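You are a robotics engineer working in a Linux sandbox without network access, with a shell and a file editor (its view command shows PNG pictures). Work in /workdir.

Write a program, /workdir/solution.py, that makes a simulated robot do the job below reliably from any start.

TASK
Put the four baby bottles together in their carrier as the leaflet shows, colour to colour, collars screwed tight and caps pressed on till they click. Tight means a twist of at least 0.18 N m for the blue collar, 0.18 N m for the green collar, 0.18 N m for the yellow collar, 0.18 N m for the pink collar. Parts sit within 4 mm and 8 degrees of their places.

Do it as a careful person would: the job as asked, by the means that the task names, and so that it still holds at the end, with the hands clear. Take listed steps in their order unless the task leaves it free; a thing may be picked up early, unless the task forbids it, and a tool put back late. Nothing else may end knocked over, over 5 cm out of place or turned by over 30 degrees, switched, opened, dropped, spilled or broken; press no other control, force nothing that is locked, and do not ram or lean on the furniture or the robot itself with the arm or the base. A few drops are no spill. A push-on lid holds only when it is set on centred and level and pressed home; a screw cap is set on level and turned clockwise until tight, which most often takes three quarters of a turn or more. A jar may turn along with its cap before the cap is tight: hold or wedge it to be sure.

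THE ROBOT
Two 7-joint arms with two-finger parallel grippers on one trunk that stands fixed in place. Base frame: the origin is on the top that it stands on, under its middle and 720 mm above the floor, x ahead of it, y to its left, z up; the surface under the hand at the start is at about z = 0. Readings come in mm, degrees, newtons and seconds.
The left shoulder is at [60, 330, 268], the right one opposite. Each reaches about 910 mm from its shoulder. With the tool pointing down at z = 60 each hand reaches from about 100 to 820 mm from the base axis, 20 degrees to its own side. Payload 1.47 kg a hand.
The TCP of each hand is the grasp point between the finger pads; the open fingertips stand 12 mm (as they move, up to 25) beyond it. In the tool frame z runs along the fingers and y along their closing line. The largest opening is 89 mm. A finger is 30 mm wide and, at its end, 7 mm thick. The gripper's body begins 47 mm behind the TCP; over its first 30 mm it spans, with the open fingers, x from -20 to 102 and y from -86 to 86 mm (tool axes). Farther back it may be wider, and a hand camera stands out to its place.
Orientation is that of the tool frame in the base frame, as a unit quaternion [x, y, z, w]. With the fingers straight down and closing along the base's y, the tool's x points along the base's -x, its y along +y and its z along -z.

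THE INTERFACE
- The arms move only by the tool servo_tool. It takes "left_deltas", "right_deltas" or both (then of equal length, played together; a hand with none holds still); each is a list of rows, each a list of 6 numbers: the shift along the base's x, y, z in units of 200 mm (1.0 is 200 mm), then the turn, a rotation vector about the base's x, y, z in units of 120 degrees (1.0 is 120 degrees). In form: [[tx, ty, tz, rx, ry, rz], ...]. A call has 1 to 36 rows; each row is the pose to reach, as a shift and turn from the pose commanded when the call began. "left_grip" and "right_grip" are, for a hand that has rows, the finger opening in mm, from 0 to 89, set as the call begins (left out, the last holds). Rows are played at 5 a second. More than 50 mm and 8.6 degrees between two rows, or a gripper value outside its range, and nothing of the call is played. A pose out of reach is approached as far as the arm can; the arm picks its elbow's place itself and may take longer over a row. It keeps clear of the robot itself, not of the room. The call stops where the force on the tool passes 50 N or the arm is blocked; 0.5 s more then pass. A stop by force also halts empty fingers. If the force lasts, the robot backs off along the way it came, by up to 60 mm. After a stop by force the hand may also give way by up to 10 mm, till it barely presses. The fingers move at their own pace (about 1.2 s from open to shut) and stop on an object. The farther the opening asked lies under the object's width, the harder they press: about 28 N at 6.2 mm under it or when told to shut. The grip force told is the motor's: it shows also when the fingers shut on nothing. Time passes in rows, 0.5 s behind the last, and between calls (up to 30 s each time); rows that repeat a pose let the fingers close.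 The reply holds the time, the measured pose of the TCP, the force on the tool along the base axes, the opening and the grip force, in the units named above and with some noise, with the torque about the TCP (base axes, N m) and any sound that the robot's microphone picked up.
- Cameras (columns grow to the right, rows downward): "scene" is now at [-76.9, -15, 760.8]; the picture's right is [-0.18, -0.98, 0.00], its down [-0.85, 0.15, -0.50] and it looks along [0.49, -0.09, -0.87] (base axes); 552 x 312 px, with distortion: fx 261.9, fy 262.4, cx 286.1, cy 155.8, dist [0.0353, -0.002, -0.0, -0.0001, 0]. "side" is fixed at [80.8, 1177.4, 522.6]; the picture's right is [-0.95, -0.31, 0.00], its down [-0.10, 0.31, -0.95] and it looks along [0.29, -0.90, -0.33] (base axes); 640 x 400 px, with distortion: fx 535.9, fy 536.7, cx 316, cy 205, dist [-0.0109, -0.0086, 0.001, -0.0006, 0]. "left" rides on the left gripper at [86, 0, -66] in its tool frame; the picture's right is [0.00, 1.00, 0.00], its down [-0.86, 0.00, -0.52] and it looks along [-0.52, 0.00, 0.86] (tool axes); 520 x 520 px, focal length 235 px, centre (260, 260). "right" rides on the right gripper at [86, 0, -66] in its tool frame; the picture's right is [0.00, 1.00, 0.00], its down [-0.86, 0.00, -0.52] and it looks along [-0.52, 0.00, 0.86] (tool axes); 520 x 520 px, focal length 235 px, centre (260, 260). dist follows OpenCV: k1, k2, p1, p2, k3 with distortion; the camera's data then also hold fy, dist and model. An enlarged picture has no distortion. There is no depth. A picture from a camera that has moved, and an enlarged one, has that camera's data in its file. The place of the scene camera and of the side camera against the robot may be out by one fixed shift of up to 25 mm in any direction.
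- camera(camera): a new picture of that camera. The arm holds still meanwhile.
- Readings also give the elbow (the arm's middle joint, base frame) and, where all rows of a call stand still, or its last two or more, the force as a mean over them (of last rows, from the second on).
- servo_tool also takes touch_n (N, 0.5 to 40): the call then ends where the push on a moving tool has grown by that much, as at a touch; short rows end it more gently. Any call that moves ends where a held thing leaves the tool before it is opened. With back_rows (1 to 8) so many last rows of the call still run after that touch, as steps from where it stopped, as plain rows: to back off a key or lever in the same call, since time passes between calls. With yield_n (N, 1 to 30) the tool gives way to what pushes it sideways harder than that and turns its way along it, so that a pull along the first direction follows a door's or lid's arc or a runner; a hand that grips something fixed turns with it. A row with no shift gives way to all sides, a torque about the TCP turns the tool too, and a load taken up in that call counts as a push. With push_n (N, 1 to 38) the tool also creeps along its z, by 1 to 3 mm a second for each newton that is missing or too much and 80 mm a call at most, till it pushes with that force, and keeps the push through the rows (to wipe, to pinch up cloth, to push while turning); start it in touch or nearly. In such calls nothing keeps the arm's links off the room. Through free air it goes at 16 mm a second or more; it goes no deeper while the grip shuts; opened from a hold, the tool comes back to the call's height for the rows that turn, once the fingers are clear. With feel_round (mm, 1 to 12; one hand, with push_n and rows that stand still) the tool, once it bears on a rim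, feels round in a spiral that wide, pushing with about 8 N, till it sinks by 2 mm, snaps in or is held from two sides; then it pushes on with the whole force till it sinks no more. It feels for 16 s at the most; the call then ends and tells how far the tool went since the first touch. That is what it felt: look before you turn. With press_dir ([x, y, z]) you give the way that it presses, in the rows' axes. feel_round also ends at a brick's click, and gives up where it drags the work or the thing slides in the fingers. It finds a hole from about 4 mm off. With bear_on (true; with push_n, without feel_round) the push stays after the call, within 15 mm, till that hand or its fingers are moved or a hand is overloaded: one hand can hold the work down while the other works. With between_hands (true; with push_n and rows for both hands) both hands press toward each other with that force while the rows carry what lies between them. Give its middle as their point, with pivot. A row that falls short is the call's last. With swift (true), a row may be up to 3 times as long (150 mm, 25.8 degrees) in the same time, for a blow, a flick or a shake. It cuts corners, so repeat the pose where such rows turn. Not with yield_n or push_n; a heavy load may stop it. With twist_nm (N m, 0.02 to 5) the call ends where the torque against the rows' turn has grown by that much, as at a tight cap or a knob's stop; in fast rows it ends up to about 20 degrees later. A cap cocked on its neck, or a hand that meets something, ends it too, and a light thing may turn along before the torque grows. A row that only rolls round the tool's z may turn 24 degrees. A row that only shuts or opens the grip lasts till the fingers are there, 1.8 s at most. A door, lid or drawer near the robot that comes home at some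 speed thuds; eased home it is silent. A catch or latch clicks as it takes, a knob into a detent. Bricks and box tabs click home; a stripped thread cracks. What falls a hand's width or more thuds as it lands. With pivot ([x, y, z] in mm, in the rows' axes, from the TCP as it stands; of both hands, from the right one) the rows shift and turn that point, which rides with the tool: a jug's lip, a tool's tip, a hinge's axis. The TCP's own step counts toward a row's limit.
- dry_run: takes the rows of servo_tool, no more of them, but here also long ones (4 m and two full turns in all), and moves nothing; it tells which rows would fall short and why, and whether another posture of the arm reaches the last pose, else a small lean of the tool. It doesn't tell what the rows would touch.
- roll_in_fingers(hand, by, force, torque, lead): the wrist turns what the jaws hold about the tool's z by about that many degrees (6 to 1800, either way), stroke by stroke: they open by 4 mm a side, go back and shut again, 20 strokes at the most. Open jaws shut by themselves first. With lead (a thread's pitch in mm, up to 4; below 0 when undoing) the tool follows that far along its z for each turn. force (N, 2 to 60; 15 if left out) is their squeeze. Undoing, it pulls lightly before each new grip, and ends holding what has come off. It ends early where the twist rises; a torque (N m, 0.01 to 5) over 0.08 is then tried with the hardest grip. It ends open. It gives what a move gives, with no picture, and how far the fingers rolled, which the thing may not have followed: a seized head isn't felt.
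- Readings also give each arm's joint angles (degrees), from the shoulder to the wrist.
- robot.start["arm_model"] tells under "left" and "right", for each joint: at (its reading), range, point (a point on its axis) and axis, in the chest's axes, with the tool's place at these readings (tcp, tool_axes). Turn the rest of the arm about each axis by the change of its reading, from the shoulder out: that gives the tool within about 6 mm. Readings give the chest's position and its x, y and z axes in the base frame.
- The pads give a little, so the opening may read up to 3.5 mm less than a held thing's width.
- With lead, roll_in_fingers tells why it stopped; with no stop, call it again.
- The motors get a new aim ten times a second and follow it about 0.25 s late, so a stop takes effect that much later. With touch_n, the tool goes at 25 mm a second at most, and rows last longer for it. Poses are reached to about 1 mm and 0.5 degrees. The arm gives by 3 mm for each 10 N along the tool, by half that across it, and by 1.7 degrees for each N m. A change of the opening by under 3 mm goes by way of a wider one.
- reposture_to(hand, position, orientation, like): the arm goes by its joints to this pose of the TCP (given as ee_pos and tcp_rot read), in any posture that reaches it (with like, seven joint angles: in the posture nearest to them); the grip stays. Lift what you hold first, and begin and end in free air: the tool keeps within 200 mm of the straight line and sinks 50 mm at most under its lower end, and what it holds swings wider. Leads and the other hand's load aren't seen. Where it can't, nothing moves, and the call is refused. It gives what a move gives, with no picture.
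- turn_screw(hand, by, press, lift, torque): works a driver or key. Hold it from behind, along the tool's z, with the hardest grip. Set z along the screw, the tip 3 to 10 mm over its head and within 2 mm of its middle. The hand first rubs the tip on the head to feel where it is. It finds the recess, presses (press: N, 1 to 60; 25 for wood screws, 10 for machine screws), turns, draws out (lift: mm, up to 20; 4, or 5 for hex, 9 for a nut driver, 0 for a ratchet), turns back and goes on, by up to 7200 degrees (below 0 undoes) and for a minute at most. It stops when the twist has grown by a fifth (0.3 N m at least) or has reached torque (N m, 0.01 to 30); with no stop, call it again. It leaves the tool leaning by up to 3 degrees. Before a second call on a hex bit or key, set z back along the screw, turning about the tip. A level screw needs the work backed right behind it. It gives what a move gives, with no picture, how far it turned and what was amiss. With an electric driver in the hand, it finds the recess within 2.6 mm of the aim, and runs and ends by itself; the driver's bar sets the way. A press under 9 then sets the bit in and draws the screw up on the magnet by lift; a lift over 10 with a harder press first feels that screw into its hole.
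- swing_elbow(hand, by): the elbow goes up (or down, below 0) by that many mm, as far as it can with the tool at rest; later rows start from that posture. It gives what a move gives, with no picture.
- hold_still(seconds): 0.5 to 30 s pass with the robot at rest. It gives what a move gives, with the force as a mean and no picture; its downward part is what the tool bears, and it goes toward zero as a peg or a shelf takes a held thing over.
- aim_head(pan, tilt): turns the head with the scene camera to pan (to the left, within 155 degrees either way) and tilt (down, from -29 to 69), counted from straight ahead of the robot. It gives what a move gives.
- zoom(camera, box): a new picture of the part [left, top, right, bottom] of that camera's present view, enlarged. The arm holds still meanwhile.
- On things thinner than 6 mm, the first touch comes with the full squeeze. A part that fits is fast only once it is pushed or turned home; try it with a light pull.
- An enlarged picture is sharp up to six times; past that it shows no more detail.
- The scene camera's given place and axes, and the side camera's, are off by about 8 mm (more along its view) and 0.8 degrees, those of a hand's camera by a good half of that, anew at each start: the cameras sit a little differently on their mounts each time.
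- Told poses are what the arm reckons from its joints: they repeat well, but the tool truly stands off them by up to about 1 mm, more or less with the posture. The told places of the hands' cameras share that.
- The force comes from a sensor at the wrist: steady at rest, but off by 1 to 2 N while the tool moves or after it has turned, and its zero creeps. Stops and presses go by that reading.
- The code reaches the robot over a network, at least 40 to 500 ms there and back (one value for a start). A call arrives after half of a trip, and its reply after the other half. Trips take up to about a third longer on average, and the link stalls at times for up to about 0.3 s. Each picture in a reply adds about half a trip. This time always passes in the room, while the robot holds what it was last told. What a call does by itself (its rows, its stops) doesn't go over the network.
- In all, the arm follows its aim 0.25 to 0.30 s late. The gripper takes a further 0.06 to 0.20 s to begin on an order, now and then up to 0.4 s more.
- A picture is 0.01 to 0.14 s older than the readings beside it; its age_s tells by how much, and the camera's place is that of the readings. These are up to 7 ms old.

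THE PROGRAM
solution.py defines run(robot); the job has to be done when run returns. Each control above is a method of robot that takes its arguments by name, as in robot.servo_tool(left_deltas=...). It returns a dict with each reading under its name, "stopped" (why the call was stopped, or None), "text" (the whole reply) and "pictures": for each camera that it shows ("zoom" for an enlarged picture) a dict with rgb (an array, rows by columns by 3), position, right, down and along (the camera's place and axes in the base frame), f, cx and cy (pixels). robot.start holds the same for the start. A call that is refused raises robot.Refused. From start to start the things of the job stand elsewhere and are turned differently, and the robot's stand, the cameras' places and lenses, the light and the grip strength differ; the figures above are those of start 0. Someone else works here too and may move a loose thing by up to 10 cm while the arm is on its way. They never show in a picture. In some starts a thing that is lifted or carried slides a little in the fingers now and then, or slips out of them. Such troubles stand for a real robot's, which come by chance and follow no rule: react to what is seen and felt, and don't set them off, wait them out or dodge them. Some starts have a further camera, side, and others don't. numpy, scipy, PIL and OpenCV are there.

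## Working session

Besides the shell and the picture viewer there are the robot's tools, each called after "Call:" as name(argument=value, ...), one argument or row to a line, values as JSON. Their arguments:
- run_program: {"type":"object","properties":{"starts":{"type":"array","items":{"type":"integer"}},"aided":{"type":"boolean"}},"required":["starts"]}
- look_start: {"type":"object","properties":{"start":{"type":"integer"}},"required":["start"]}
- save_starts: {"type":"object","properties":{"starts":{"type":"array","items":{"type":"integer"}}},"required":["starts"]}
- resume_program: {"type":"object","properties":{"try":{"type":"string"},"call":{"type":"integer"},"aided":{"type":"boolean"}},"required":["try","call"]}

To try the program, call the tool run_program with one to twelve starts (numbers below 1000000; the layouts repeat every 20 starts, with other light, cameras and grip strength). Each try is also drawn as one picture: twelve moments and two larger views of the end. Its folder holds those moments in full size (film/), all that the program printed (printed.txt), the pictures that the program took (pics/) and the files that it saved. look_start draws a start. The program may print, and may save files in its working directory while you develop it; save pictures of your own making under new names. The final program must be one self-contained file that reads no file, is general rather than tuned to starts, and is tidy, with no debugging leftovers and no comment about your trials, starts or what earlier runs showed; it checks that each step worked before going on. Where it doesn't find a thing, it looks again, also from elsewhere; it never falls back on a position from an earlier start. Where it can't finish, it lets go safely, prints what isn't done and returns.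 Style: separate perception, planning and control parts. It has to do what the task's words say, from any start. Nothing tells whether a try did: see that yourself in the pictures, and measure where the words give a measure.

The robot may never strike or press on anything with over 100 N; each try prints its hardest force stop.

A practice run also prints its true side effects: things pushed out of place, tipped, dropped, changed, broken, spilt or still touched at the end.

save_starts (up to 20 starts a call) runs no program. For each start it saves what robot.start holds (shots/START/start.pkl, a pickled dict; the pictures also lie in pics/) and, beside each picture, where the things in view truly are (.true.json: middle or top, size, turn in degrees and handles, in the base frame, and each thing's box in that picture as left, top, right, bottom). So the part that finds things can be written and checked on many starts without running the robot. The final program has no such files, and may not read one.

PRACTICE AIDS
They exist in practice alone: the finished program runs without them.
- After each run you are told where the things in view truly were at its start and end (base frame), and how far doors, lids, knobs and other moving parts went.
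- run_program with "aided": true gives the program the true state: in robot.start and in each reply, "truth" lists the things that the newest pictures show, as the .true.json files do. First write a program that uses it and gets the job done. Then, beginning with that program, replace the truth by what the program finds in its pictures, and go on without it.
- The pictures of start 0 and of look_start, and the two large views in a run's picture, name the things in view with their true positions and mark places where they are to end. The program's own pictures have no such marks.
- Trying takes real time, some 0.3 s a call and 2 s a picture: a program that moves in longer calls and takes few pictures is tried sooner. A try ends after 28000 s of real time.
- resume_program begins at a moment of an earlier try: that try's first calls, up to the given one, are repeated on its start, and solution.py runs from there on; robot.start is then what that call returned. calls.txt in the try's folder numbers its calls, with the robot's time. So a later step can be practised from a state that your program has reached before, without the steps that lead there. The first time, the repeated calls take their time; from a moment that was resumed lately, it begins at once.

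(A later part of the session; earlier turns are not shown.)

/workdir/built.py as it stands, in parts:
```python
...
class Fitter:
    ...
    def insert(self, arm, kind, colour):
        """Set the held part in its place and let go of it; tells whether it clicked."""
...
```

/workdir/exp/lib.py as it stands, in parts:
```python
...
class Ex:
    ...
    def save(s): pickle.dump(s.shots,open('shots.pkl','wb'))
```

Call:
run_program(
  starts=[200,201,202,203,204,205,206,207],
)

```text
start 200: the program ran to its end; ended at 1011 s after 562 calls; force stops 0; side effects: none; picture: runs/041_start200/film.png
truly, at the start (base frame, mm): bottle carrier middle [370.0, -70.0, 15.0], turned -90.0 degrees; blue baby bottle middle [433.0, 233.0, 63.0], turned -89.0 degrees; rubber teat middle [249.0, 60.0, 22.0], turned 76.0 degrees; green baby bottle middle [481.0, 27.0, 55.0], turned -108.0 degrees; rubber teat middle [351.0, 149.0, 30.0], turned 91.0 degrees; yellow baby bottle middle [618.0, 416.0, 55.0], turned -140.0 degrees; rubber teat middle [613.0, 254.0, 22.0], turned 170.0 degrees; pink baby bottle middle [526.0, 253.0, 55.0], turned 10.0 degrees; rubber teat middle [190.0, 335.0, 22.0], turned -169.0 degrees; blue collar middle [476.0, -314.0, 18.0], turned -9.0 degrees; blue bottle cap middle [578.0, -418.0, 23.0], turned -44.0 degrees; green collar middle [363.0, -617.0, 10.0], turned -90.0 degrees; green bottle cap middle [470.0, -147.0, 23.0], turned -23.0 degrees; yellow collar middle [289.0, -463.0, 18.0], turned 90.0 degrees; yellow bottle cap middle [413.0, -395.0, 31.0], turned -31.0 degrees; pink collar middle [172.0, -232.0, 10.0], turned 49.0 degrees
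truly, at the end (base frame, mm): bottle carrier middle [370.0, -70.0, 15.0], turned -90.0 degrees; blue baby bottle middle [374.0, 51.0, 63.0], turned -152.0 degrees; rubber teat middle [373.0, -191.0, 133.0], turned -32.0 degrees; green baby bottle middle [374.0, -29.0, 63.0], turned -148.0 degrees; rubber teat middle [374.0, -110.0, 133.0], turned 30.0 degrees; yellow baby bottle middle [374.0, -110.0, 63.0], turned 82.0 degrees; rubber teat middle [374.0, -30.0, 133.0], turned 7.0 degrees; pink baby bottle middle [373.0, -191.0, 63.0], turned -65.0 degrees; rubber teat middle [374.0, 51.0, 133.0], turned 119.0 degrees; blue collar middle [374.0, 51.0, 115.0], turned 175.0 degrees; blue bottle cap middle [374.0, 51.0, 141.0], turned 23.0 degrees; green collar middle [374.0, -29.0, 115.0], turned 145.0 degrees; green bottle cap middle [374.0, -29.0, 141.0], turned -2.0 degrees; yellow collar middle [374.0, -110.0, 115.0], turned -70.0 degrees; yellow bottle cap middle [374.0, -110.0, 141.0], turned 18.0 degrees; pink collar middle [373.0, -191.0, 115.0], turned 154.0 degrees
Setback: the pink bottle is not in the fingers, which stand at 33 mm.
Setback: the blue cap is not in the fingers, which stand at 0 mm.
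All four bottles are put together.

start 201: the program ran to its end; ended at 960 s after 560 calls; force stops 0; side effects: none; picture: runs/041_start201/film.png
truly, at the start (base frame, mm): bottle carrier middle [370.0, 130.0, 15.0], turned -90.0 degrees; blue baby bottle middle [574.0, 514.0, 25.0], turned -90.0 degrees; rubber teat middle [380.0, 454.0, 30.0], turned 83.0 degrees; green baby bottle middle [494.0, 300.0, 55.0], turned 62.0 degrees; rubber teat middle [370.0, 371.0, 30.0], turned 83.0 degrees; yellow baby bottle middle [499.0, 552.0, 63.0], turned 33.0 degrees; rubber teat middle [184.0, 509.0, 22.0], turned -88.0 degrees; pink baby bottle middle [389.0, 536.0, 63.0], turned -97.0 degrees; rubber teat middle [220.0, 253.0, 22.0], turned -60.0 degrees; blue collar middle [575.0, -278.0, 10.0], turned -179.0 degrees; blue bottle cap middle [370.0, -107.0, 31.0], turned 90.0 degrees; green collar middle [481.0, 101.0, 10.0], turned 3.0 degrees; green bottle cap middle [335.0, -384.0, 23.0], turned 71.0 degrees; yellow collar middle [287.0, -273.0, 18.0], turned 90.0 degrees; yellow bottle cap middle [563.0, -121.0, 23.0], turned -5.0 degrees; pink collar middle [409.0, -258.0, 18.0], turned 148.0 degrees
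truly, at the end (base frame, mm): bottle carrier middle [370.0, 131.0, 15.0], turned -90.0 degrees; blue baby bottle middle [373.0, 252.0, 63.0], turned -89.0 degrees; rubber teat middle [375.0, 170.0, 133.0], turned 3.0 degrees; green baby bottle middle [374.0, 171.0, 63.0], turned 12.0 degrees; rubber teat middle [374.0, 91.0, 133.0], turned -77.0 degrees; yellow baby bottle middle [374.0, 91.0, 63.0], turned -143.0 degrees; rubber teat middle [373.0, 251.0, 133.0], turned 101.0 degrees; pink baby bottle middle [373.0, 12.0, 63.0], turned 172.0 degrees; rubber teat middle [373.0, 11.0, 133.0], turned -72.0 degrees; blue collar middle [373.0, 252.0, 115.0], turned -47.0 degrees; blue bottle cap middle [373.0, 252.0, 141.0], turned 104.0 degrees; green collar middle [374.0, 171.0, 115.0], turned 171.0 degrees; green bottle cap middle [374.0, 171.0, 141.0], turned 135.0 degrees; yellow collar middle [374.0, 91.0, 115.0], turned -166.0 degrees; yellow bottle cap middle [374.0, 91.0, 141.0], turned 40.0 degrees; pink collar middle [373.0, 12.0, 115.0], turned -31.0 degrees
All four bottles are put together.

start 202: the program ran to its end; ended at 1044 s after 645 calls; force stops 0; side effects: none; picture: runs/041_start202/film.png
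truly, at the start (base frame, mm): bottle carrier middle [325.0, -22.0, 15.0], turned -90.0 degrees; blue baby bottle middle [379.0, 285.0, 63.0], turned -105.0 degrees; rubber teat middle [533.0, 426.0, 22.0], turned -51.0 degrees; green baby bottle middle [485.0, 358.0, 55.0], turned 95.0 degrees; rubber teat middle [191.0, 139.0, 22.0], turned -27.0 degrees; yellow baby bottle middle [388.0, 461.0, 55.0], turned -75.0 degrees; rubber teat middle [219.0, 381.0, 30.0], turned 90.0 degrees; pink baby bottle middle [302.0, 381.0, 63.0], turned -90.0 degrees; rubber teat middle [60.0, 183.0, 22.0], turned -100.0 degrees; blue collar middle [237.0, -257.0, 18.0], turned 90.0 degrees; blue bottle cap middle [223.0, -147.0, 23.0], turned -81.0 degrees; green collar middle [453.0, -433.0, 14.0], turned 14.0 degrees; green bottle cap middle [511.0, -268.0, 23.0], turned 158.0 degrees; yellow collar middle [323.0, -348.0, 18.0], turned -97.0 degrees; yellow bottle cap middle [441.0, -38.0, 23.0], turned -104.0 degrees; pink collar middle [429.0, -515.0, 10.0], turned 49.0 degrees
truly, at the end (base frame, mm): bottle carrier middle [326.0, -22.0, 15.0], turned -90.0 degrees; blue baby bottle middle [329.0, 98.0, 63.0], turned -156.0 degrees; rubber teat middle [329.0, 98.0, 133.0], turned -119.0 degrees; green baby bottle middle [329.0, 19.0, 63.0], turned 32.0 degrees; rubber teat middle [330.0, -141.0, 133.0], turned -50.0 degrees; yellow baby bottle middle [330.0, -62.0, 63.0], turned 166.0 degrees; rubber teat middle [329.0, 19.0, 133.0], turned 14.0 degrees; pink baby bottle middle [330.0, -141.0, 63.0], turned -172.0 degrees; rubber teat middle [330.0, -62.0, 133.0], turned -128.0 degrees; blue collar middle [329.0, 98.0, 115.0], turned -73.0 degrees; blue bottle cap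 middle [329.0, 98.0, 141.0], turned -149.0 degrees; green collar middle [329.0, 19.0, 115.0], turned -119.0 degrees; green bottle cap middle [329.0, 19.0, 141.0], turned -159.0 degrees; yellow collar middle [330.0, -62.0, 115.0], turned 89.0 degrees; yellow bottle cap middle [330.0, -62.0, 141.0], turned -106.0 degrees; pink collar middle [330.0, -141.0, 115.0], turned 139.0 degrees
Setback: the blue bottle is not in the fingers, which stand at 22 mm.
All four bottles are put together.

start 203: the program ran to its end; ended at 1007 s after 583 calls; force stops 0; side effects: none; picture: runs/041_start203/film.png
truly, at the start (base frame, mm): bottle carrier middle [370.0, 30.0, 15.0], turned -90.0 degrees; blue baby bottle middle [482.0, 120.0, 55.0], turned 23.0 degrees; rubber teat middle [271.0, 179.0, 22.0], turned -64.0 degrees; green baby bottle middle [483.0, -2.0, 55.0], turned -117.0 degrees; rubber teat middle [616.0, 329.0, 22.0], turned 52.0 degrees; yellow baby bottle middle [460.0, 395.0, 63.0], turned 23.0 degrees; rubber teat middle [466.0, 262.0, 30.0], turned 49.0 degrees; pink baby bottle middle [370.0, 433.0, 63.0], turned -90.0 degrees; rubber teat middle [131.0, 161.0, 22.0], turned -73.0 degrees; blue collar middle [176.0, -176.0, 10.0], turned 90.0 degrees; blue bottle cap middle [302.0, -476.0, 23.0], turned 6.0 degrees; green collar middle [446.0, -313.0, 18.0], turned -77.0 degrees; green bottle cap middle [418.0, -221.0, 31.0], turned 45.0 degrees; yellow collar middle [255.0, -89.0, 10.0], turned 0.0 degrees; yellow bottle cap middle [456.0, -430.0, 27.0], turned 2.0 degrees; pink collar middle [601.0, -289.0, 10.0], turned 21.0 degrees
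truly, at the end (base frame, mm): bottle carrier middle [371.0, 31.0, 15.0], turned -90.0 degrees; blue baby bottle middle [374.0, 151.0, 63.0], turned -3.0 degrees; rubber teat middle [374.0, -89.0, 133.0], turned -161.0 degrees; green baby bottle middle [374.0, 72.0, 63.0], turned -116.0 degrees; rubber teat middle [374.0, 151.0, 133.0], turned -86.0 degrees; yellow baby bottle middle [374.0, -9.0, 63.0], turned -47.0 degrees; rubber teat middle [375.0, -9.0, 133.0], turned -10.0 degrees; pink baby bottle middle [373.0, -89.0, 63.0], turned -170.0 degrees; rubber teat middle [374.0, 72.0, 133.0], turned -50.0 degrees; blue collar middle [374.0, 151.0, 115.0], turned 155.0 degrees; blue bottle cap middle [374.0, 151.0, 141.0], turned 104.0 degrees; green collar middle [374.0, 72.0, 115.0], turned 131.0 degrees; green bottle cap middle [374.0, 72.0, 141.0], turned 64.0 degrees; yellow collar middle [374.0, -9.0, 115.0], turned 83.0 degrees; yellow bottle cap middle [374.0, -9.0, 141.0], turned 13.0 degrees; pink collar middle [373.0, -89.0, 115.0], turned 174.0 degrees
Setback: the yellow cap is not in the fingers, which stand at 0 mm.
All four bottles are put together.

start 204: the program ran to its end; ended at 1608 s after 860 calls; force stops 1, the hardest at 61 N; side effects: none; picture: runs/041_start204/film.png
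truly, at the start (base frame, mm): bottle carrier middle [257.0, 41.0, 15.0], turned -92.0 degrees; blue baby bottle middle [483.0, 328.0, 26.0], turned -96.0 degrees; rubber teat middle [134.0, 189.0, 22.0], turned -175.0 degrees; green baby bottle middle [401.0, 120.0, 55.0], turned 175.0 degrees; rubber teat middle [361.0, 190.0, 22.0], turned 119.0 degrees; yellow baby bottle middle [383.0, 450.0, 63.0], turned -63.0 degrees; rubber teat middle [187.0, 433.0, 30.0], turned 90.0 degrees; pink baby bottle middle [270.0, 433.0, 63.0], turned -90.0 degrees; rubber teat middle [377.0, 288.0, 30.0], turned 97.0 degrees; blue collar middle [387.0, -284.0, 18.0], turned 4.0 degrees; blue bottle cap middle [385.0, 1.0, 23.0], turned -99.0 degrees; green collar middle [269.0, -302.0, 18.0], turned 0.0 degrees; green bottle cap middle [254.0, -374.0, 31.0], turned -88.0 degrees; yellow collar middle [187.0, -373.0, 18.0], turned 90.0 degrees; yellow bottle cap middle [441.0, -429.0, 24.0], turned 72.0 degrees; pink collar middle [178.0, -471.0, 10.0], turned 157.0 degrees
truly, at the end (base frame, mm): bottle carrier middle [257.0, 41.0, 15.0], turned -92.0 degrees; blue baby bottle middle [265.0, 161.0, 63.0], turned -164.0 degrees; rubber teat middle [259.0, 0.0, 133.0], turned 171.0 degrees; green baby bottle middle [262.0, 80.0, 63.0], turned 137.0 degrees; rubber teat middle [255.0, -79.0, 133.0], turned 60.0 degrees; yellow baby bottle middle [258.0, 0.0, 63.0], turned -162.0 degrees; rubber teat middle [265.0, 161.0, 133.0], turned -29.0 degrees; pink baby bottle middle [255.0, -78.0, 63.0], turned 164.0 degrees; rubber teat middle [262.0, 80.0, 133.0], turned 37.0 degrees; blue collar middle [265.0, 161.0, 115.0], turned -153.0 degrees; blue bottle cap middle [265.0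, 161.0, 141.0], turned -90.0 degrees; green collar middle [262.0, 80.0, 115.0], turned 163.0 degrees; green bottle cap middle [262.0, 80.0, 141.0], turned -22.0 degrees; yellow collar middle [258.0, 0.0, 115.0], turned -37.0 degrees; yellow bottle cap middle [258.0, 0.0, 141.0], turned 164.0 degrees; pink collar middle [255.0, -78.0, 115.0], turned 47.0 degrees
Setback: the bottle does not go into its place on the blue bottle.
Setback: the left arm finds no way to the side.
Setback: the left hand did not get through: stopped in row 10 (right hand): the force on the tool passed its limit at 61 N (the readings are from after the stop); the commanded pose is now the measured one.
All four bottles are put together.

start 205: the program ran to its end; ended at 874 s after 518 calls; force stops 0; side effects: none; picture: runs/041_start205/film.png
truly, at the start (base frame, mm): bottle carrier middle [374.0, -59.0, 15.0], turned -95.0 degrees; blue baby bottle middle [623.0, 265.0, 55.0], turned -87.0 degrees; rubber teat middle [241.0, 62.0, 22.0], turned 21.0 degrees; green baby bottle middle [487.0, -69.0, 55.0], turned -38.0 degrees; rubber teat middle [532.0, 263.0, 22.0], turned -109.0 degrees; yellow baby bottle middle [440.0, 298.0, 63.0], turned -145.0 degrees; rubber teat middle [100.0, 187.0, 22.0], turned 137.0 degrees; pink baby bottle middle [362.0, 331.0, 63.0], turned -89.0 degrees; rubber teat middle [495.0, 65.0, 22.0], turned 79.0 degrees; blue collar middle [287.0, -307.0, 18.0], turned 90.0 degrees; blue bottle cap middle [417.0, -313.0, 31.0], turned -60.0 degrees; green collar middle [504.0, -403.0, 14.0], turned -14.0 degrees; green bottle cap middle [526.0, -316.0, 23.0], turned -61.0 degrees; yellow collar middle [287.0, -473.0, 18.0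], turned 90.0 degrees; yellow bottle cap middle [206.0, -275.0, 23.0], turned 79.0 degrees; pink collar middle [365.0, -440.0, 18.0], turned -101.0 degrees
truly, at the end (base frame, mm): bottle carrier middle [374.0, -59.0, 15.0], turned -95.0 degrees; blue baby bottle middle [386.0, 61.0, 63.0], turned -135.0 degrees; rubber teat middle [368.0, -178.0, 133.0], turned -15.0 degrees; green baby bottle middle [380.0, -19.0, 63.0], turned -55.0 degrees; rubber teat middle [380.0, -19.0, 133.0], turned -178.0 degrees; yellow baby bottle middle [373.0, -99.0, 63.0], turned 147.0 degrees; rubber teat middle [386.0, 61.0, 133.0], turned 136.0 degrees; pink baby bottle middle [368.0, -178.0, 63.0], turned -171.0 degrees; rubber teat middle [373.0, -99.0, 133.0], turned 54.0 degrees; blue collar middle [386.0, 61.0, 115.0], turned -79.0 degrees; blue bottle cap middle [386.0, 61.0, 141.0], turned -29.0 degrees; green collar middle [380.0, -19.0, 115.0], turned 177.0 degrees; green bottle cap middle [380.0, -19.0, 141.0], turned -13.0 degrees; yellow collar middle [373.0, -99.0, 115.0], turned -54.0 degrees; yellow bottle cap middle [373.0, -99.0, 141.0], turned 95.0 degrees; pink collar middle [368.0, -178.0, 115.0], turned 95.0 degrees
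All four bottles are put together.

start 206: the program ran to its end; ended at 849 s after 498 calls; force stops 0; side effects: none; picture: runs/041_start206/film.png
truly, at the start (base frame, mm): bottle carrier middle [373.0, -118.0, 15.0], turned -92.0 degrees; blue baby bottle middle [482.0, -78.0, 55.0], turned -166.0 degrees; rubber teat middle [447.0, 183.0, 30.0], turned -123.0 degrees; green baby bottle middle [453.0, 117.0, 63.0], turned -90.0 degrees; rubber teat middle [485.0, -11.0, 22.0], turned 81.0 degrees; yellow baby bottle middle [477.0, 373.0, 55.0], turned 54.0 degrees; rubber teat middle [153.0, 87.0, 22.0], turned 68.0 degrees; pink baby bottle middle [614.0, 214.0, 55.0], turned -70.0 degrees; rubber teat middle [278.0, 15.0, 22.0], turned 134.0 degrees; blue collar middle [478.0, -235.0, 10.0], turned -96.0 degrees; blue bottle cap middle [541.0, -408.0, 23.0], turned 179.0 degrees; green collar middle [373.0, -338.0, 18.0], turned 111.0 degrees; green bottle cap middle [255.0, -254.0, 23.0], turned 5.0 degrees; yellow collar middle [287.0, -523.0, 18.0], turned 90.0 degrees; yellow bottle cap middle [453.0, -390.0, 31.0], turned 69.0 degrees; pink collar middle [245.0, -642.0, 10.0], turned -69.0 degrees
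truly, at the end (base frame, mm): bottle carrier middle [374.0, -118.0, 15.0], turned -92.0 degrees; blue baby bottle middle [380.0, 3.0, 63.0], turned -166.0 degrees; rubber teat middle [377.0, -78.0, 133.0], turned 180.0 degrees; green baby bottle middle [378.0, -78.0, 63.0], turned -130.0 degrees; yellow baby bottle middle [376.0, -158.0, 63.0], turned -30.0 degrees; rubber teat middle [379.0, 3.0, 133.0], turned 69.0 degrees; pink baby bottle middle [374.0, -237.0, 63.0], turned -146.0 degrees; rubber teat middle [376.0, -158.0, 133.0], turned 97.0 degrees; blue collar middle [380.0, 3.0, 115.0], turned 60.0 degrees; blue bottle cap middle [380.0, 3.0, 141.0], turned -126.0 degrees; green collar middle [378.0, -78.0, 115.0], turned -12.0 degrees; green bottle cap middle [378.0, -78.0, 141.0], turned -108.0 degrees; yellow collar middle [376.0, -158.0, 115.0], turned -43.0 degrees; yellow bottle cap middle [376.0, -158.0, 141.0], turned 105.0 degrees; pink collar middle [374.0, -237.0, 115.0], turned 150.0 degrees; pink bottle cap middle [374.0, -237.0, 141.0], turned 120.0 degrees
All four bottles are put together.

start 207: the program ran to its end; ended at 976 s after 538 calls; force stops 1, the hardest at 50 N; side effects: none; picture: runs/041_start207/film.png
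truly, at the start (base frame, mm): bottle carrier middle [363.0, 15.0, 15.0], turned -95.0 degrees; blue baby bottle middle [446.0, 373.0, 63.0], turned 83.0 degrees; rubber teat middle [237.0, 177.0, 22.0], turned -75.0 degrees; green baby bottle middle [490.0, 156.0, 55.0], turned -149.0 degrees; rubber teat middle [471.0, 23.0, 22.0], turned -150.0 degrees; yellow baby bottle middle [460.0, 560.0, 25.0], turned 177.0 degrees; rubber teat middle [645.0, 439.0, 22.0], turned -67.0 degrees; pink baby bottle middle [370.0, 433.0, 63.0], turned -90.0 degrees; rubber teat middle [613.0, 368.0, 22.0], turned -114.0 degrees; blue collar middle [287.0, -207.0, 18.0], turned 90.0 degrees; blue bottle cap middle [479.0, -63.0, 23.0], turned 104.0 degrees; green collar middle [571.0, -249.0, 10.0], turned 131.0 degrees; green bottle cap middle [151.0, -126.0, 23.0], turned -172.0 degrees; yellow collar middle [398.0, -216.0, 18.0], turned -9.0 degrees; yellow bottle cap middle [336.0, -479.0, 23.0], turned -135.0 degrees; pink collar middle [416.0, -301.0, 18.0], turned -143.0 degrees
truly, at the end (base frame, mm): bottle carrier middle [364.0, 16.0, 15.0], turned -95.0 degrees; blue baby bottle middle [376.0, 136.0, 63.0], turned 27.0 degrees; rubber teat middle [365.0, -25.0, 133.0], turned -84.0 degrees; green baby bottle middle [370.0, 55.0, 63.0], turned 178.0 degrees; rubber teat middle [358.0, -104.0, 133.0], turned 159.0 degrees; yellow baby bottle middle [364.0, -24.0, 63.0], turned -172.0 degrees; rubber teat middle [376.0, 135.0, 133.0], turned -149.0 degrees; pink baby bottle middle [357.0, -104.0, 63.0], turned 158.0 degrees; rubber teat middle [371.0, 54.0, 133.0], turned -172.0 degrees; blue collar middle [376.0, 136.0, 115.0], turned -81.0 degrees; blue bottle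 cap middle [376.0, 136.0, 141.0], turned 120.0 degrees; green collar middle [370.0, 55.0, 115.0], turned -50.0 degrees; green bottle cap middle [370.0, 55.0, 141.0], turned -150.0 degrees; yellow collar middle [364.0, -24.0, 115.0], turned -147.0 degrees; yellow bottle cap middle [364.0, -24.0, 141.0], turned -57.0 degrees; pink collar middle [357.0, -104.0, 115.0], turned 27.0 degrees
Setback: the teat is not in the fingers, which stand at 0 mm.
All four bottles are put together.
```

```bash
cd /workdir; ls runs/041_start204 runs/041_start204/film; python - <<'EOF'
import glob,os,numpy as np,tools,json
from PIL import Image
ims=[];lab=[]
for s in range(200,208):
    im=Image.open(f'/workdir/runs/041_start{s}/film.png'); print(im.size)
EOF
tail -3 runs/041_start204/calls.txt
```

```text
runs/041_start204:
calls.txt
film
film.png
pics
printed.txt
solution.py

runs/041_start204/film:
00_0s.png
01_55s.png
02_89s.png
03_150s.png
04_225s.png
05_379s.png
06_533s.png
07_779s.png
08_916s.png
09_1137s.png
10_1329s.png
11_1608s.png
(1280, 1000)
(1280, 1000)
(1280, 1000)
(1280, 1000)
(1280, 1000)
(1280, 1000)
(1280, 1000)
(1280, 1000)
858 1601.9 s zoom
859 1603.1 s dry_run
860 1607.7 s servo_tool
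```

View /workdir/runs/041_start204/film.png

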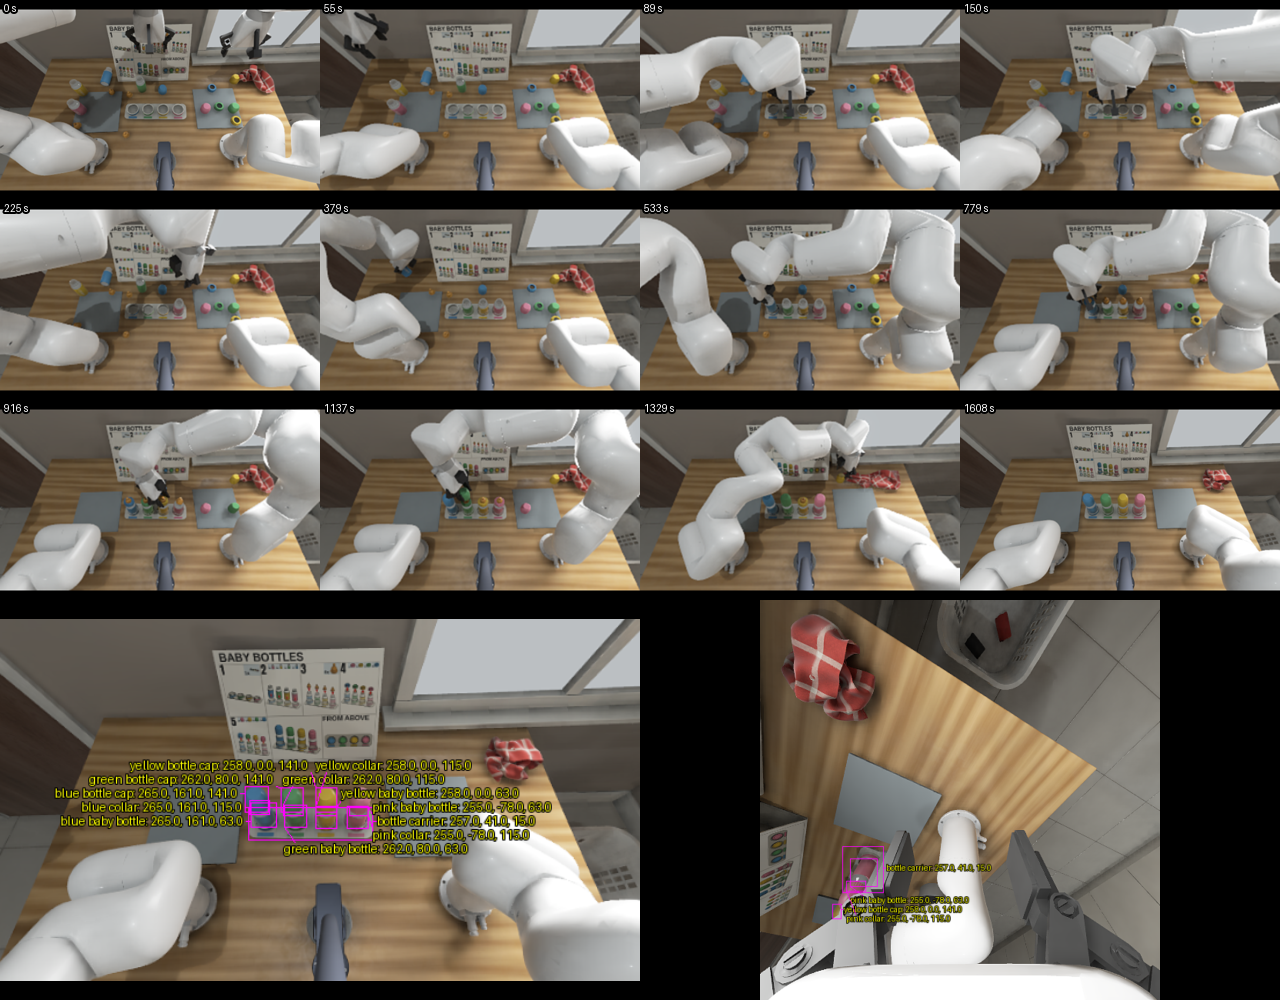

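```bash
cd /workdir; cmp solution.py exp/solution_final1.py && echo same; ls runs | tail -12; ls runs/041_start200/film
```

```text
same
039_start1113
039_start1115
039_start1119
040_start1119
041_start200
041_start201
041_start202
041_start203
041_start204
041_start205
041_start206
041_start207
00_0s.png
01_46s.png
02_70s.png
03_109s.png
04_175s.png
05_229s.png
06_322s.png
07_409s.png
08_567s.png
09_777s.png
10_864s.png
11_1011s.png
```

```bash
cd /workdir; cat > /tmp/m.py <<'E'
import glob,sys
sys.path.insert(0,'/workdir')
from PIL import Image, ImageDraw
ims=[];
for s in range(200,208):
    f=sorted(glob.glob(f'runs/041_start{s}/film/11_*.png'))[0]
    im=Image.open(f).convert('RGB'); print(s,im.size)
    d=ImageDraw.Draw(im); d.text((5,5),str(s),fill=(255,0,0))
    ims.append(im)
w,h=ims[0].size
M=Image.new('RGB',(w*2,h*4))
for i,im in enumerate(ims): M.paste(im.resize((w,h)),((i%2)*w,(i//2)*h))
M.save('/tmp/ends041.png'); print(M.size)
E
python3 /tmp/m.py; ls runs/041_start200
```

```text
200 (640, 400)
201 (640, 400)
202 (640, 400)
203 (640, 400)
204 (640, 400)
205 (640, 400)
206 (640, 400)
207 (640, 400)
(1280, 1600)
calls.txt
film
film.png
pics
printed.txt
solution.py
```

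View /tmp/ends041.png

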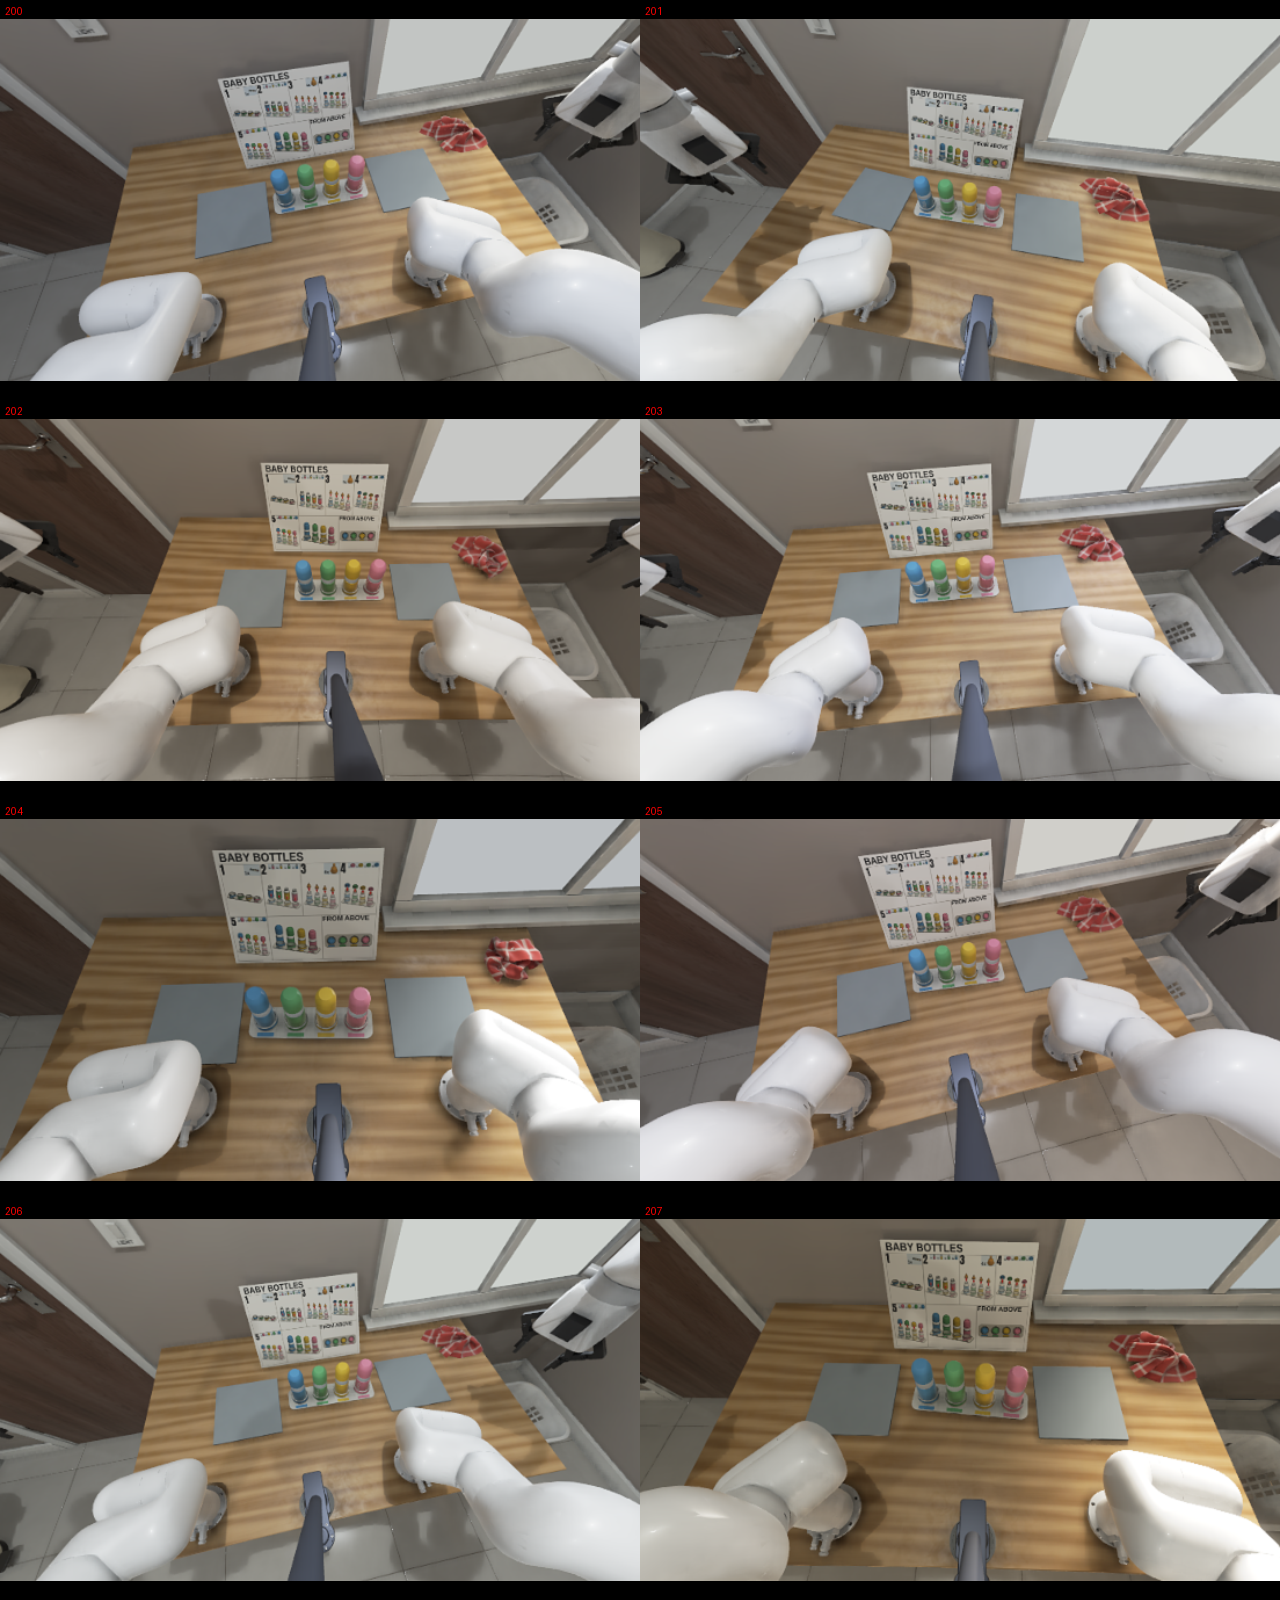

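Call:
run_program(
  starts=[208,209,210,211],
)

```text
start 208: the program ran to its end; ended at 853 s after 502 calls; force stops 0; side effects: none; picture: runs/042_start208/film.png
truly, at the start (base frame, mm): bottle carrier middle [239.0, -27.0, 15.0], turned -94.0 degrees; blue baby bottle middle [368.0, 304.0, 63.0], turned -7.0 degrees; rubber teat middle [343.0, 389.0, 30.0], turned 137.0 degrees; green baby bottle middle [362.0, 205.0, 63.0], turned -135.0 degrees; rubber teat middle [345.0, 103.0, 22.0], turned -61.0 degrees; yellow baby bottle middle [417.0, 486.0, 55.0], turned 51.0 degrees; rubber teat middle [186.0, 394.0, 30.0], turned 88.0 degrees; pink baby bottle middle [-14.0, 175.0, 55.0], turned 58.0 degrees; rubber teat middle [181.0, 228.0, 30.0], turned 88.0 degrees; blue collar middle [119.0, -146.0, 10.0], turned -147.0 degrees; blue bottle cap middle [273.0, -516.0, 23.0], turned 126.0 degrees; green collar middle [377.0, -174.0, 10.0], turned -178.0 degrees; green bottle cap middle [383.0, -92.0, 23.0], turned 46.0 degrees; yellow collar middle [154.0, -528.0, 10.0], turned 112.0 degrees; yellow bottle cap middle [344.0, -285.0, 31.0], turned 30.0 degrees; pink collar middle [290.0, -359.0, 18.0], turned -91.0 degrees
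truly, at the end (base frame, mm): bottle carrier middle [239.0, -27.0, 15.0], turned -94.0 degrees; blue baby bottle middle [249.0, 93.0, 63.0], turned -75.0 degrees; rubber teat middle [250.0, 93.0, 133.0], turned 53.0 degrees; green baby bottle middle [245.0, 14.0, 63.0], turned 162.0 degrees; rubber teat middle [235.0, -147.0, 133.0], turned 148.0 degrees; yellow baby bottle middle [240.0, -66.0, 63.0], turned -65.0 degrees; rubber teat middle [246.0, 14.0, 133.0], turned -32.0 degrees; pink baby bottle middle [234.0, -146.0, 63.0], turned -11.0 degrees; rubber teat middle [240.0, -66.0, 133.0], turned 28.0 degrees; blue collar middle [249.0, 93.0, 115.0], turned -30.0 degrees; blue bottle cap middle [249.0, 93.0, 141.0], turned -132.0 degrees; green collar middle [245.0, 14.0, 115.0], turned -15.0 degrees; green bottle cap middle [245.0, 14.0, 141.0], turned 62.0 degrees; yellow collar middle [240.0, -66.0, 115.0], turned 13.0 degrees; yellow bottle cap middle [240.0, -66.0, 141.0], turned 69.0 degrees; pink collar middle [234.0, -146.0, 115.0], turned 12.0 degrees
Setback: the pink cap does not sit in its place.
All four bottles are put together.

start 209: the program ran to its end; ended at 1316 s after 593 calls; force stops 0; side effects: none; picture: runs/042_start209/film.png
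truly, at the start (base frame, mm): bottle carrier middle [353.0, 16.0, 15.0], turned -88.0 degrees; blue baby bottle middle [567.0, 325.0, 25.0], turned -97.0 degrees; rubber teat middle [370.0, 350.0, 30.0], turned 90.0 degrees; green baby bottle middle [536.0, 228.0, 56.0], turned 50.0 degrees; rubber teat middle [233.0, 163.0, 22.0], turned -66.0 degrees; yellow baby bottle middle [559.0, 543.0, 55.0], turned 148.0 degrees; rubber teat middle [153.0, 249.0, 22.0], turned 60.0 degrees; pink baby bottle middle [370.0, 433.0, 63.0], turned -90.0 degrees; rubber teat middle [474.0, 40.0, 22.0], turned -7.0 degrees; blue collar middle [160.0, -154.0, 10.0], turned -3.0 degrees; blue bottle cap middle [305.0, -486.0, 23.0], turned -150.0 degrees; green collar middle [370.0, -373.0, 18.0], turned 90.0 degrees; green bottle cap middle [581.0, -332.0, 23.0], turned -29.0 degrees; yellow collar middle [287.0, -373.0, 18.0], turned 90.0 degrees; yellow bottle cap middle [395.0, -233.0, 31.0], turned -86.0 degrees; pink collar middle [582.0, -236.0, 10.0], turned -96.0 degrees
truly, at the end (base frame, mm): bottle carrier middle [353.0, 16.0, 15.0], turned -88.0 degrees; blue baby bottle middle [352.0, 136.0, 63.0], turned -139.0 degrees; rubber teat middle [351.0, 135.0, 133.0], turned 30.0 degrees; green baby bottle middle [355.0, 57.0, 63.0], turned -21.0 degrees; rubber teat middle [358.0, -23.0, 133.0], turned -85.0 degrees; yellow baby bottle middle [359.0, -24.0, 63.0], turned 44.0 degrees; rubber teat middle [355.0, 58.0, 133.0], turned 37.0 degrees; pink baby bottle middle [360.0, -103.0, 63.0], turned 159.0 degrees; rubber teat middle [361.0, -103.0, 133.0], turned -58.0 degrees; blue collar middle [352.0, 136.0, 115.0], turned 78.0 degrees; blue bottle cap middle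 [352.0, 136.0, 141.0], turned -61.0 degrees; green collar middle [355.0, 57.0, 115.0], turned -59.0 degrees; green bottle cap middle [355.0, 57.0, 141.0], turned -3.0 degrees; yellow collar middle [359.0, -24.0, 115.0], turned -66.0 degrees; yellow bottle cap middle [359.0, -24.0, 141.0], turned -52.0 degrees; pink collar middle [360.0, -103.0, 115.0], turned 117.0 degrees
Setback: the teat is not in the fingers, which stand at 0 mm.
All four bottles are put together.

start 210: the program ran to its end; ended at 1024 s after 563 calls; force stops 0; side effects: none; picture: runs/042_start210/film.png
truly, at the start (base frame, mm): bottle carrier middle [365.0, -70.0, 15.0], turned -89.0 degrees; blue baby bottle middle [485.0, 66.0, 55.0], turned 39.0 degrees; rubber teat middle [180.0, 203.0, 22.0], turned 164.0 degrees; green baby bottle middle [471.0, -180.0, 55.0], turned -154.0 degrees; rubber teat middle [641.0, 259.0, 22.0], turned -38.0 degrees; yellow baby bottle middle [480.0, 346.0, 63.0], turned -89.0 degrees; rubber teat middle [527.0, 182.0, 18.0], turned -92.0 degrees; pink baby bottle middle [370.0, 333.0, 63.0], turned -90.0 degrees; rubber teat middle [216.0, 67.0, 22.0], turned 125.0 degrees; blue collar middle [287.0, -307.0, 18.0], turned 90.0 degrees; blue bottle cap middle [358.0, -391.0, 31.0], turned 153.0 degrees; green collar middle [418.0, -288.0, 18.0], turned -49.0 degrees; green bottle cap middle [464.0, -29.0, 23.0], turned 61.0 degrees; yellow collar middle [256.0, -205.0, 10.0], turned -52.0 degrees; yellow bottle cap middle [439.0, -490.0, 31.0], turned 68.0 degrees; pink collar middle [443.0, -584.0, 11.0], turned 85.0 degrees
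truly, at the end (base frame, mm): bottle carrier middle [365.0, -70.0, 15.0], turned -89.0 degrees; blue baby bottle middle [365.0, 50.0, 63.0], turned -8.0 degrees; rubber teat middle [368.0, -110.0, 133.0], turned 126.0 degrees; green baby bottle middle [368.0, -29.0, 63.0], turned -146.0 degrees; yellow baby bottle middle [369.0, -109.0, 63.0], turned 178.0 degrees; rubber teat middle [365.0, 51.0, 133.0], turned 170.0 degrees; pink baby bottle middle [370.0, -189.0, 63.0], turned 86.0 degrees; rubber teat middle [370.0, -189.0, 133.0], turned 1.0 degrees; blue collar middle [365.0, 50.0, 115.0], turned -105.0 degrees; blue bottle cap middle [365.0, 50.0, 141.0], turned -154.0 degrees; green collar middle [368.0, -29.0, 115.0], turned 160.0 degrees; green bottle cap middle [368.0, -29.0, 141.0], turned 104.0 degrees; yellow collar middle [369.0, -109.0, 115.0], turned 60.0 degrees; yellow bottle cap middle [369.0, -109.0, 141.0], turned 123.0 degrees; pink collar middle [370.0, -189.0, 115.0], turned 153.0 degrees; pink bottle cap middle [370.0, -189.0, 141.0], turned -18.0 degrees
All four bottles are put together.

start 211: the program ran to its end; ended at 1158 s after 605 calls; force stops 0; side effects: none; picture: runs/042_start211/film.png
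truly, at the start (base frame, mm): bottle carrier middle [370.0, -20.0, 15.0], turned -90.0 degrees; blue baby bottle middle [571.0, 314.0, 25.0], turned 98.0 degrees; rubber teat middle [369.0, 292.0, 30.0], turned 91.0 degrees; green baby bottle middle [485.0, 8.0, 55.0], turned -59.0 degrees; rubber teat middle [466.0, 214.0, 30.0], turned -30.0 degrees; yellow baby bottle middle [450.0, 377.0, 63.0], turned -89.0 degrees; rubber teat middle [201.0, 140.0, 22.0], turned -54.0 degrees; pink baby bottle middle [541.0, 403.0, 55.0], turned -132.0 degrees; rubber teat middle [288.0, 207.0, 30.0], turned 91.0 degrees; blue collar middle [601.0, -470.0, 10.0], turned -32.0 degrees; blue bottle cap middle [597.0, -252.0, 23.0], turned -25.0 degrees; green collar middle [442.0, -236.0, 18.0], turned 109.0 degrees; green bottle cap middle [402.0, -509.0, 23.0], turned 27.0 degrees; yellow collar middle [238.0, -554.0, 10.0], turned 100.0 degrees; yellow bottle cap middle [275.0, -204.0, 27.0], turned 25.0 degrees; pink collar middle [565.0, -368.0, 10.0], turned 161.0 degrees
truly, at the end (base frame, mm): bottle carrier middle [370.0, -20.0, 15.0], turned -90.0 degrees; blue baby bottle middle [373.0, 101.0, 63.0], turned 46.0 degrees; rubber teat middle [374.0, 101.0, 133.0], turned 32.0 degrees; green baby bottle middle [372.0, 20.0, 63.0], turned -90.0 degrees; rubber teat middle [372.0, 19.0, 133.0], turned -92.0 degrees; yellow baby bottle middle [373.0, -60.0, 63.0], turned -171.0 degrees; rubber teat middle [373.0, -138.0, 133.0], turned -105.0 degrees; pink baby bottle middle [373.0, -139.0, 63.0], turned 123.0 degrees; rubber teat middle [372.0, -60.0, 133.0], turned 25.0 degrees; blue collar middle [373.0, 101.0, 115.0], turned 178.0 degrees; blue bottle cap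 middle [373.0, 101.0, 141.0], turned -54.0 degrees; green collar middle [372.0, 20.0, 115.0], turned -64.0 degrees; green bottle cap middle [372.0, 20.0, 141.0], turned 96.0 degrees; yellow collar middle [373.0, -60.0, 115.0], turned -21.0 degrees; yellow bottle cap middle [373.0, -60.0, 141.0], turned -4.0 degrees; pink collar middle [373.0, -139.0, 115.0], turned -29.0 degrees
Setback: the left hand did not get through: out of reach.
All four bottles are put together.
```

```bash
cd /workdir; cat > /tmp/m.py <<'E'
import glob,sys
from PIL import Image, ImageDraw
ims=[];
for s in range(208,212):
    f=sorted(glob.glob(f'runs/042_start{s}/film/11_*.png'))[0]
    im=Image.open(f).convert('RGB')
    d=ImageDraw.Draw(im); d.text((5,5),str(s),fill=(255,0,0))
    ims.append(im)
w,h=ims[0].size
M=Image.new('RGB',(w*2,h*2))
for i,im in enumerate(ims): M.paste(im.resize((w,h)),((i%2)*w,(i//2)*h))
M.save('/tmp/ends042.png'); print(M.size)
E
python3 /tmp/m.py; for s in 208 209 210 211; do echo == $s; cat runs/042_start$s/printed.txt | tail -20; done; ls runs/042_start210/pics | wc -l
```

```text
(1280, 800)
== 208
Setback: the pink cap does not sit in its place.
All four bottles are put together.
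== 209
Setback: the teat is not in the fingers, which stand at 0 mm.
All four bottles are put together.
== 210
All four bottles are put together.
== 211
Setback: the left hand did not get through: out of reach.
All four bottles are put together.
248
```

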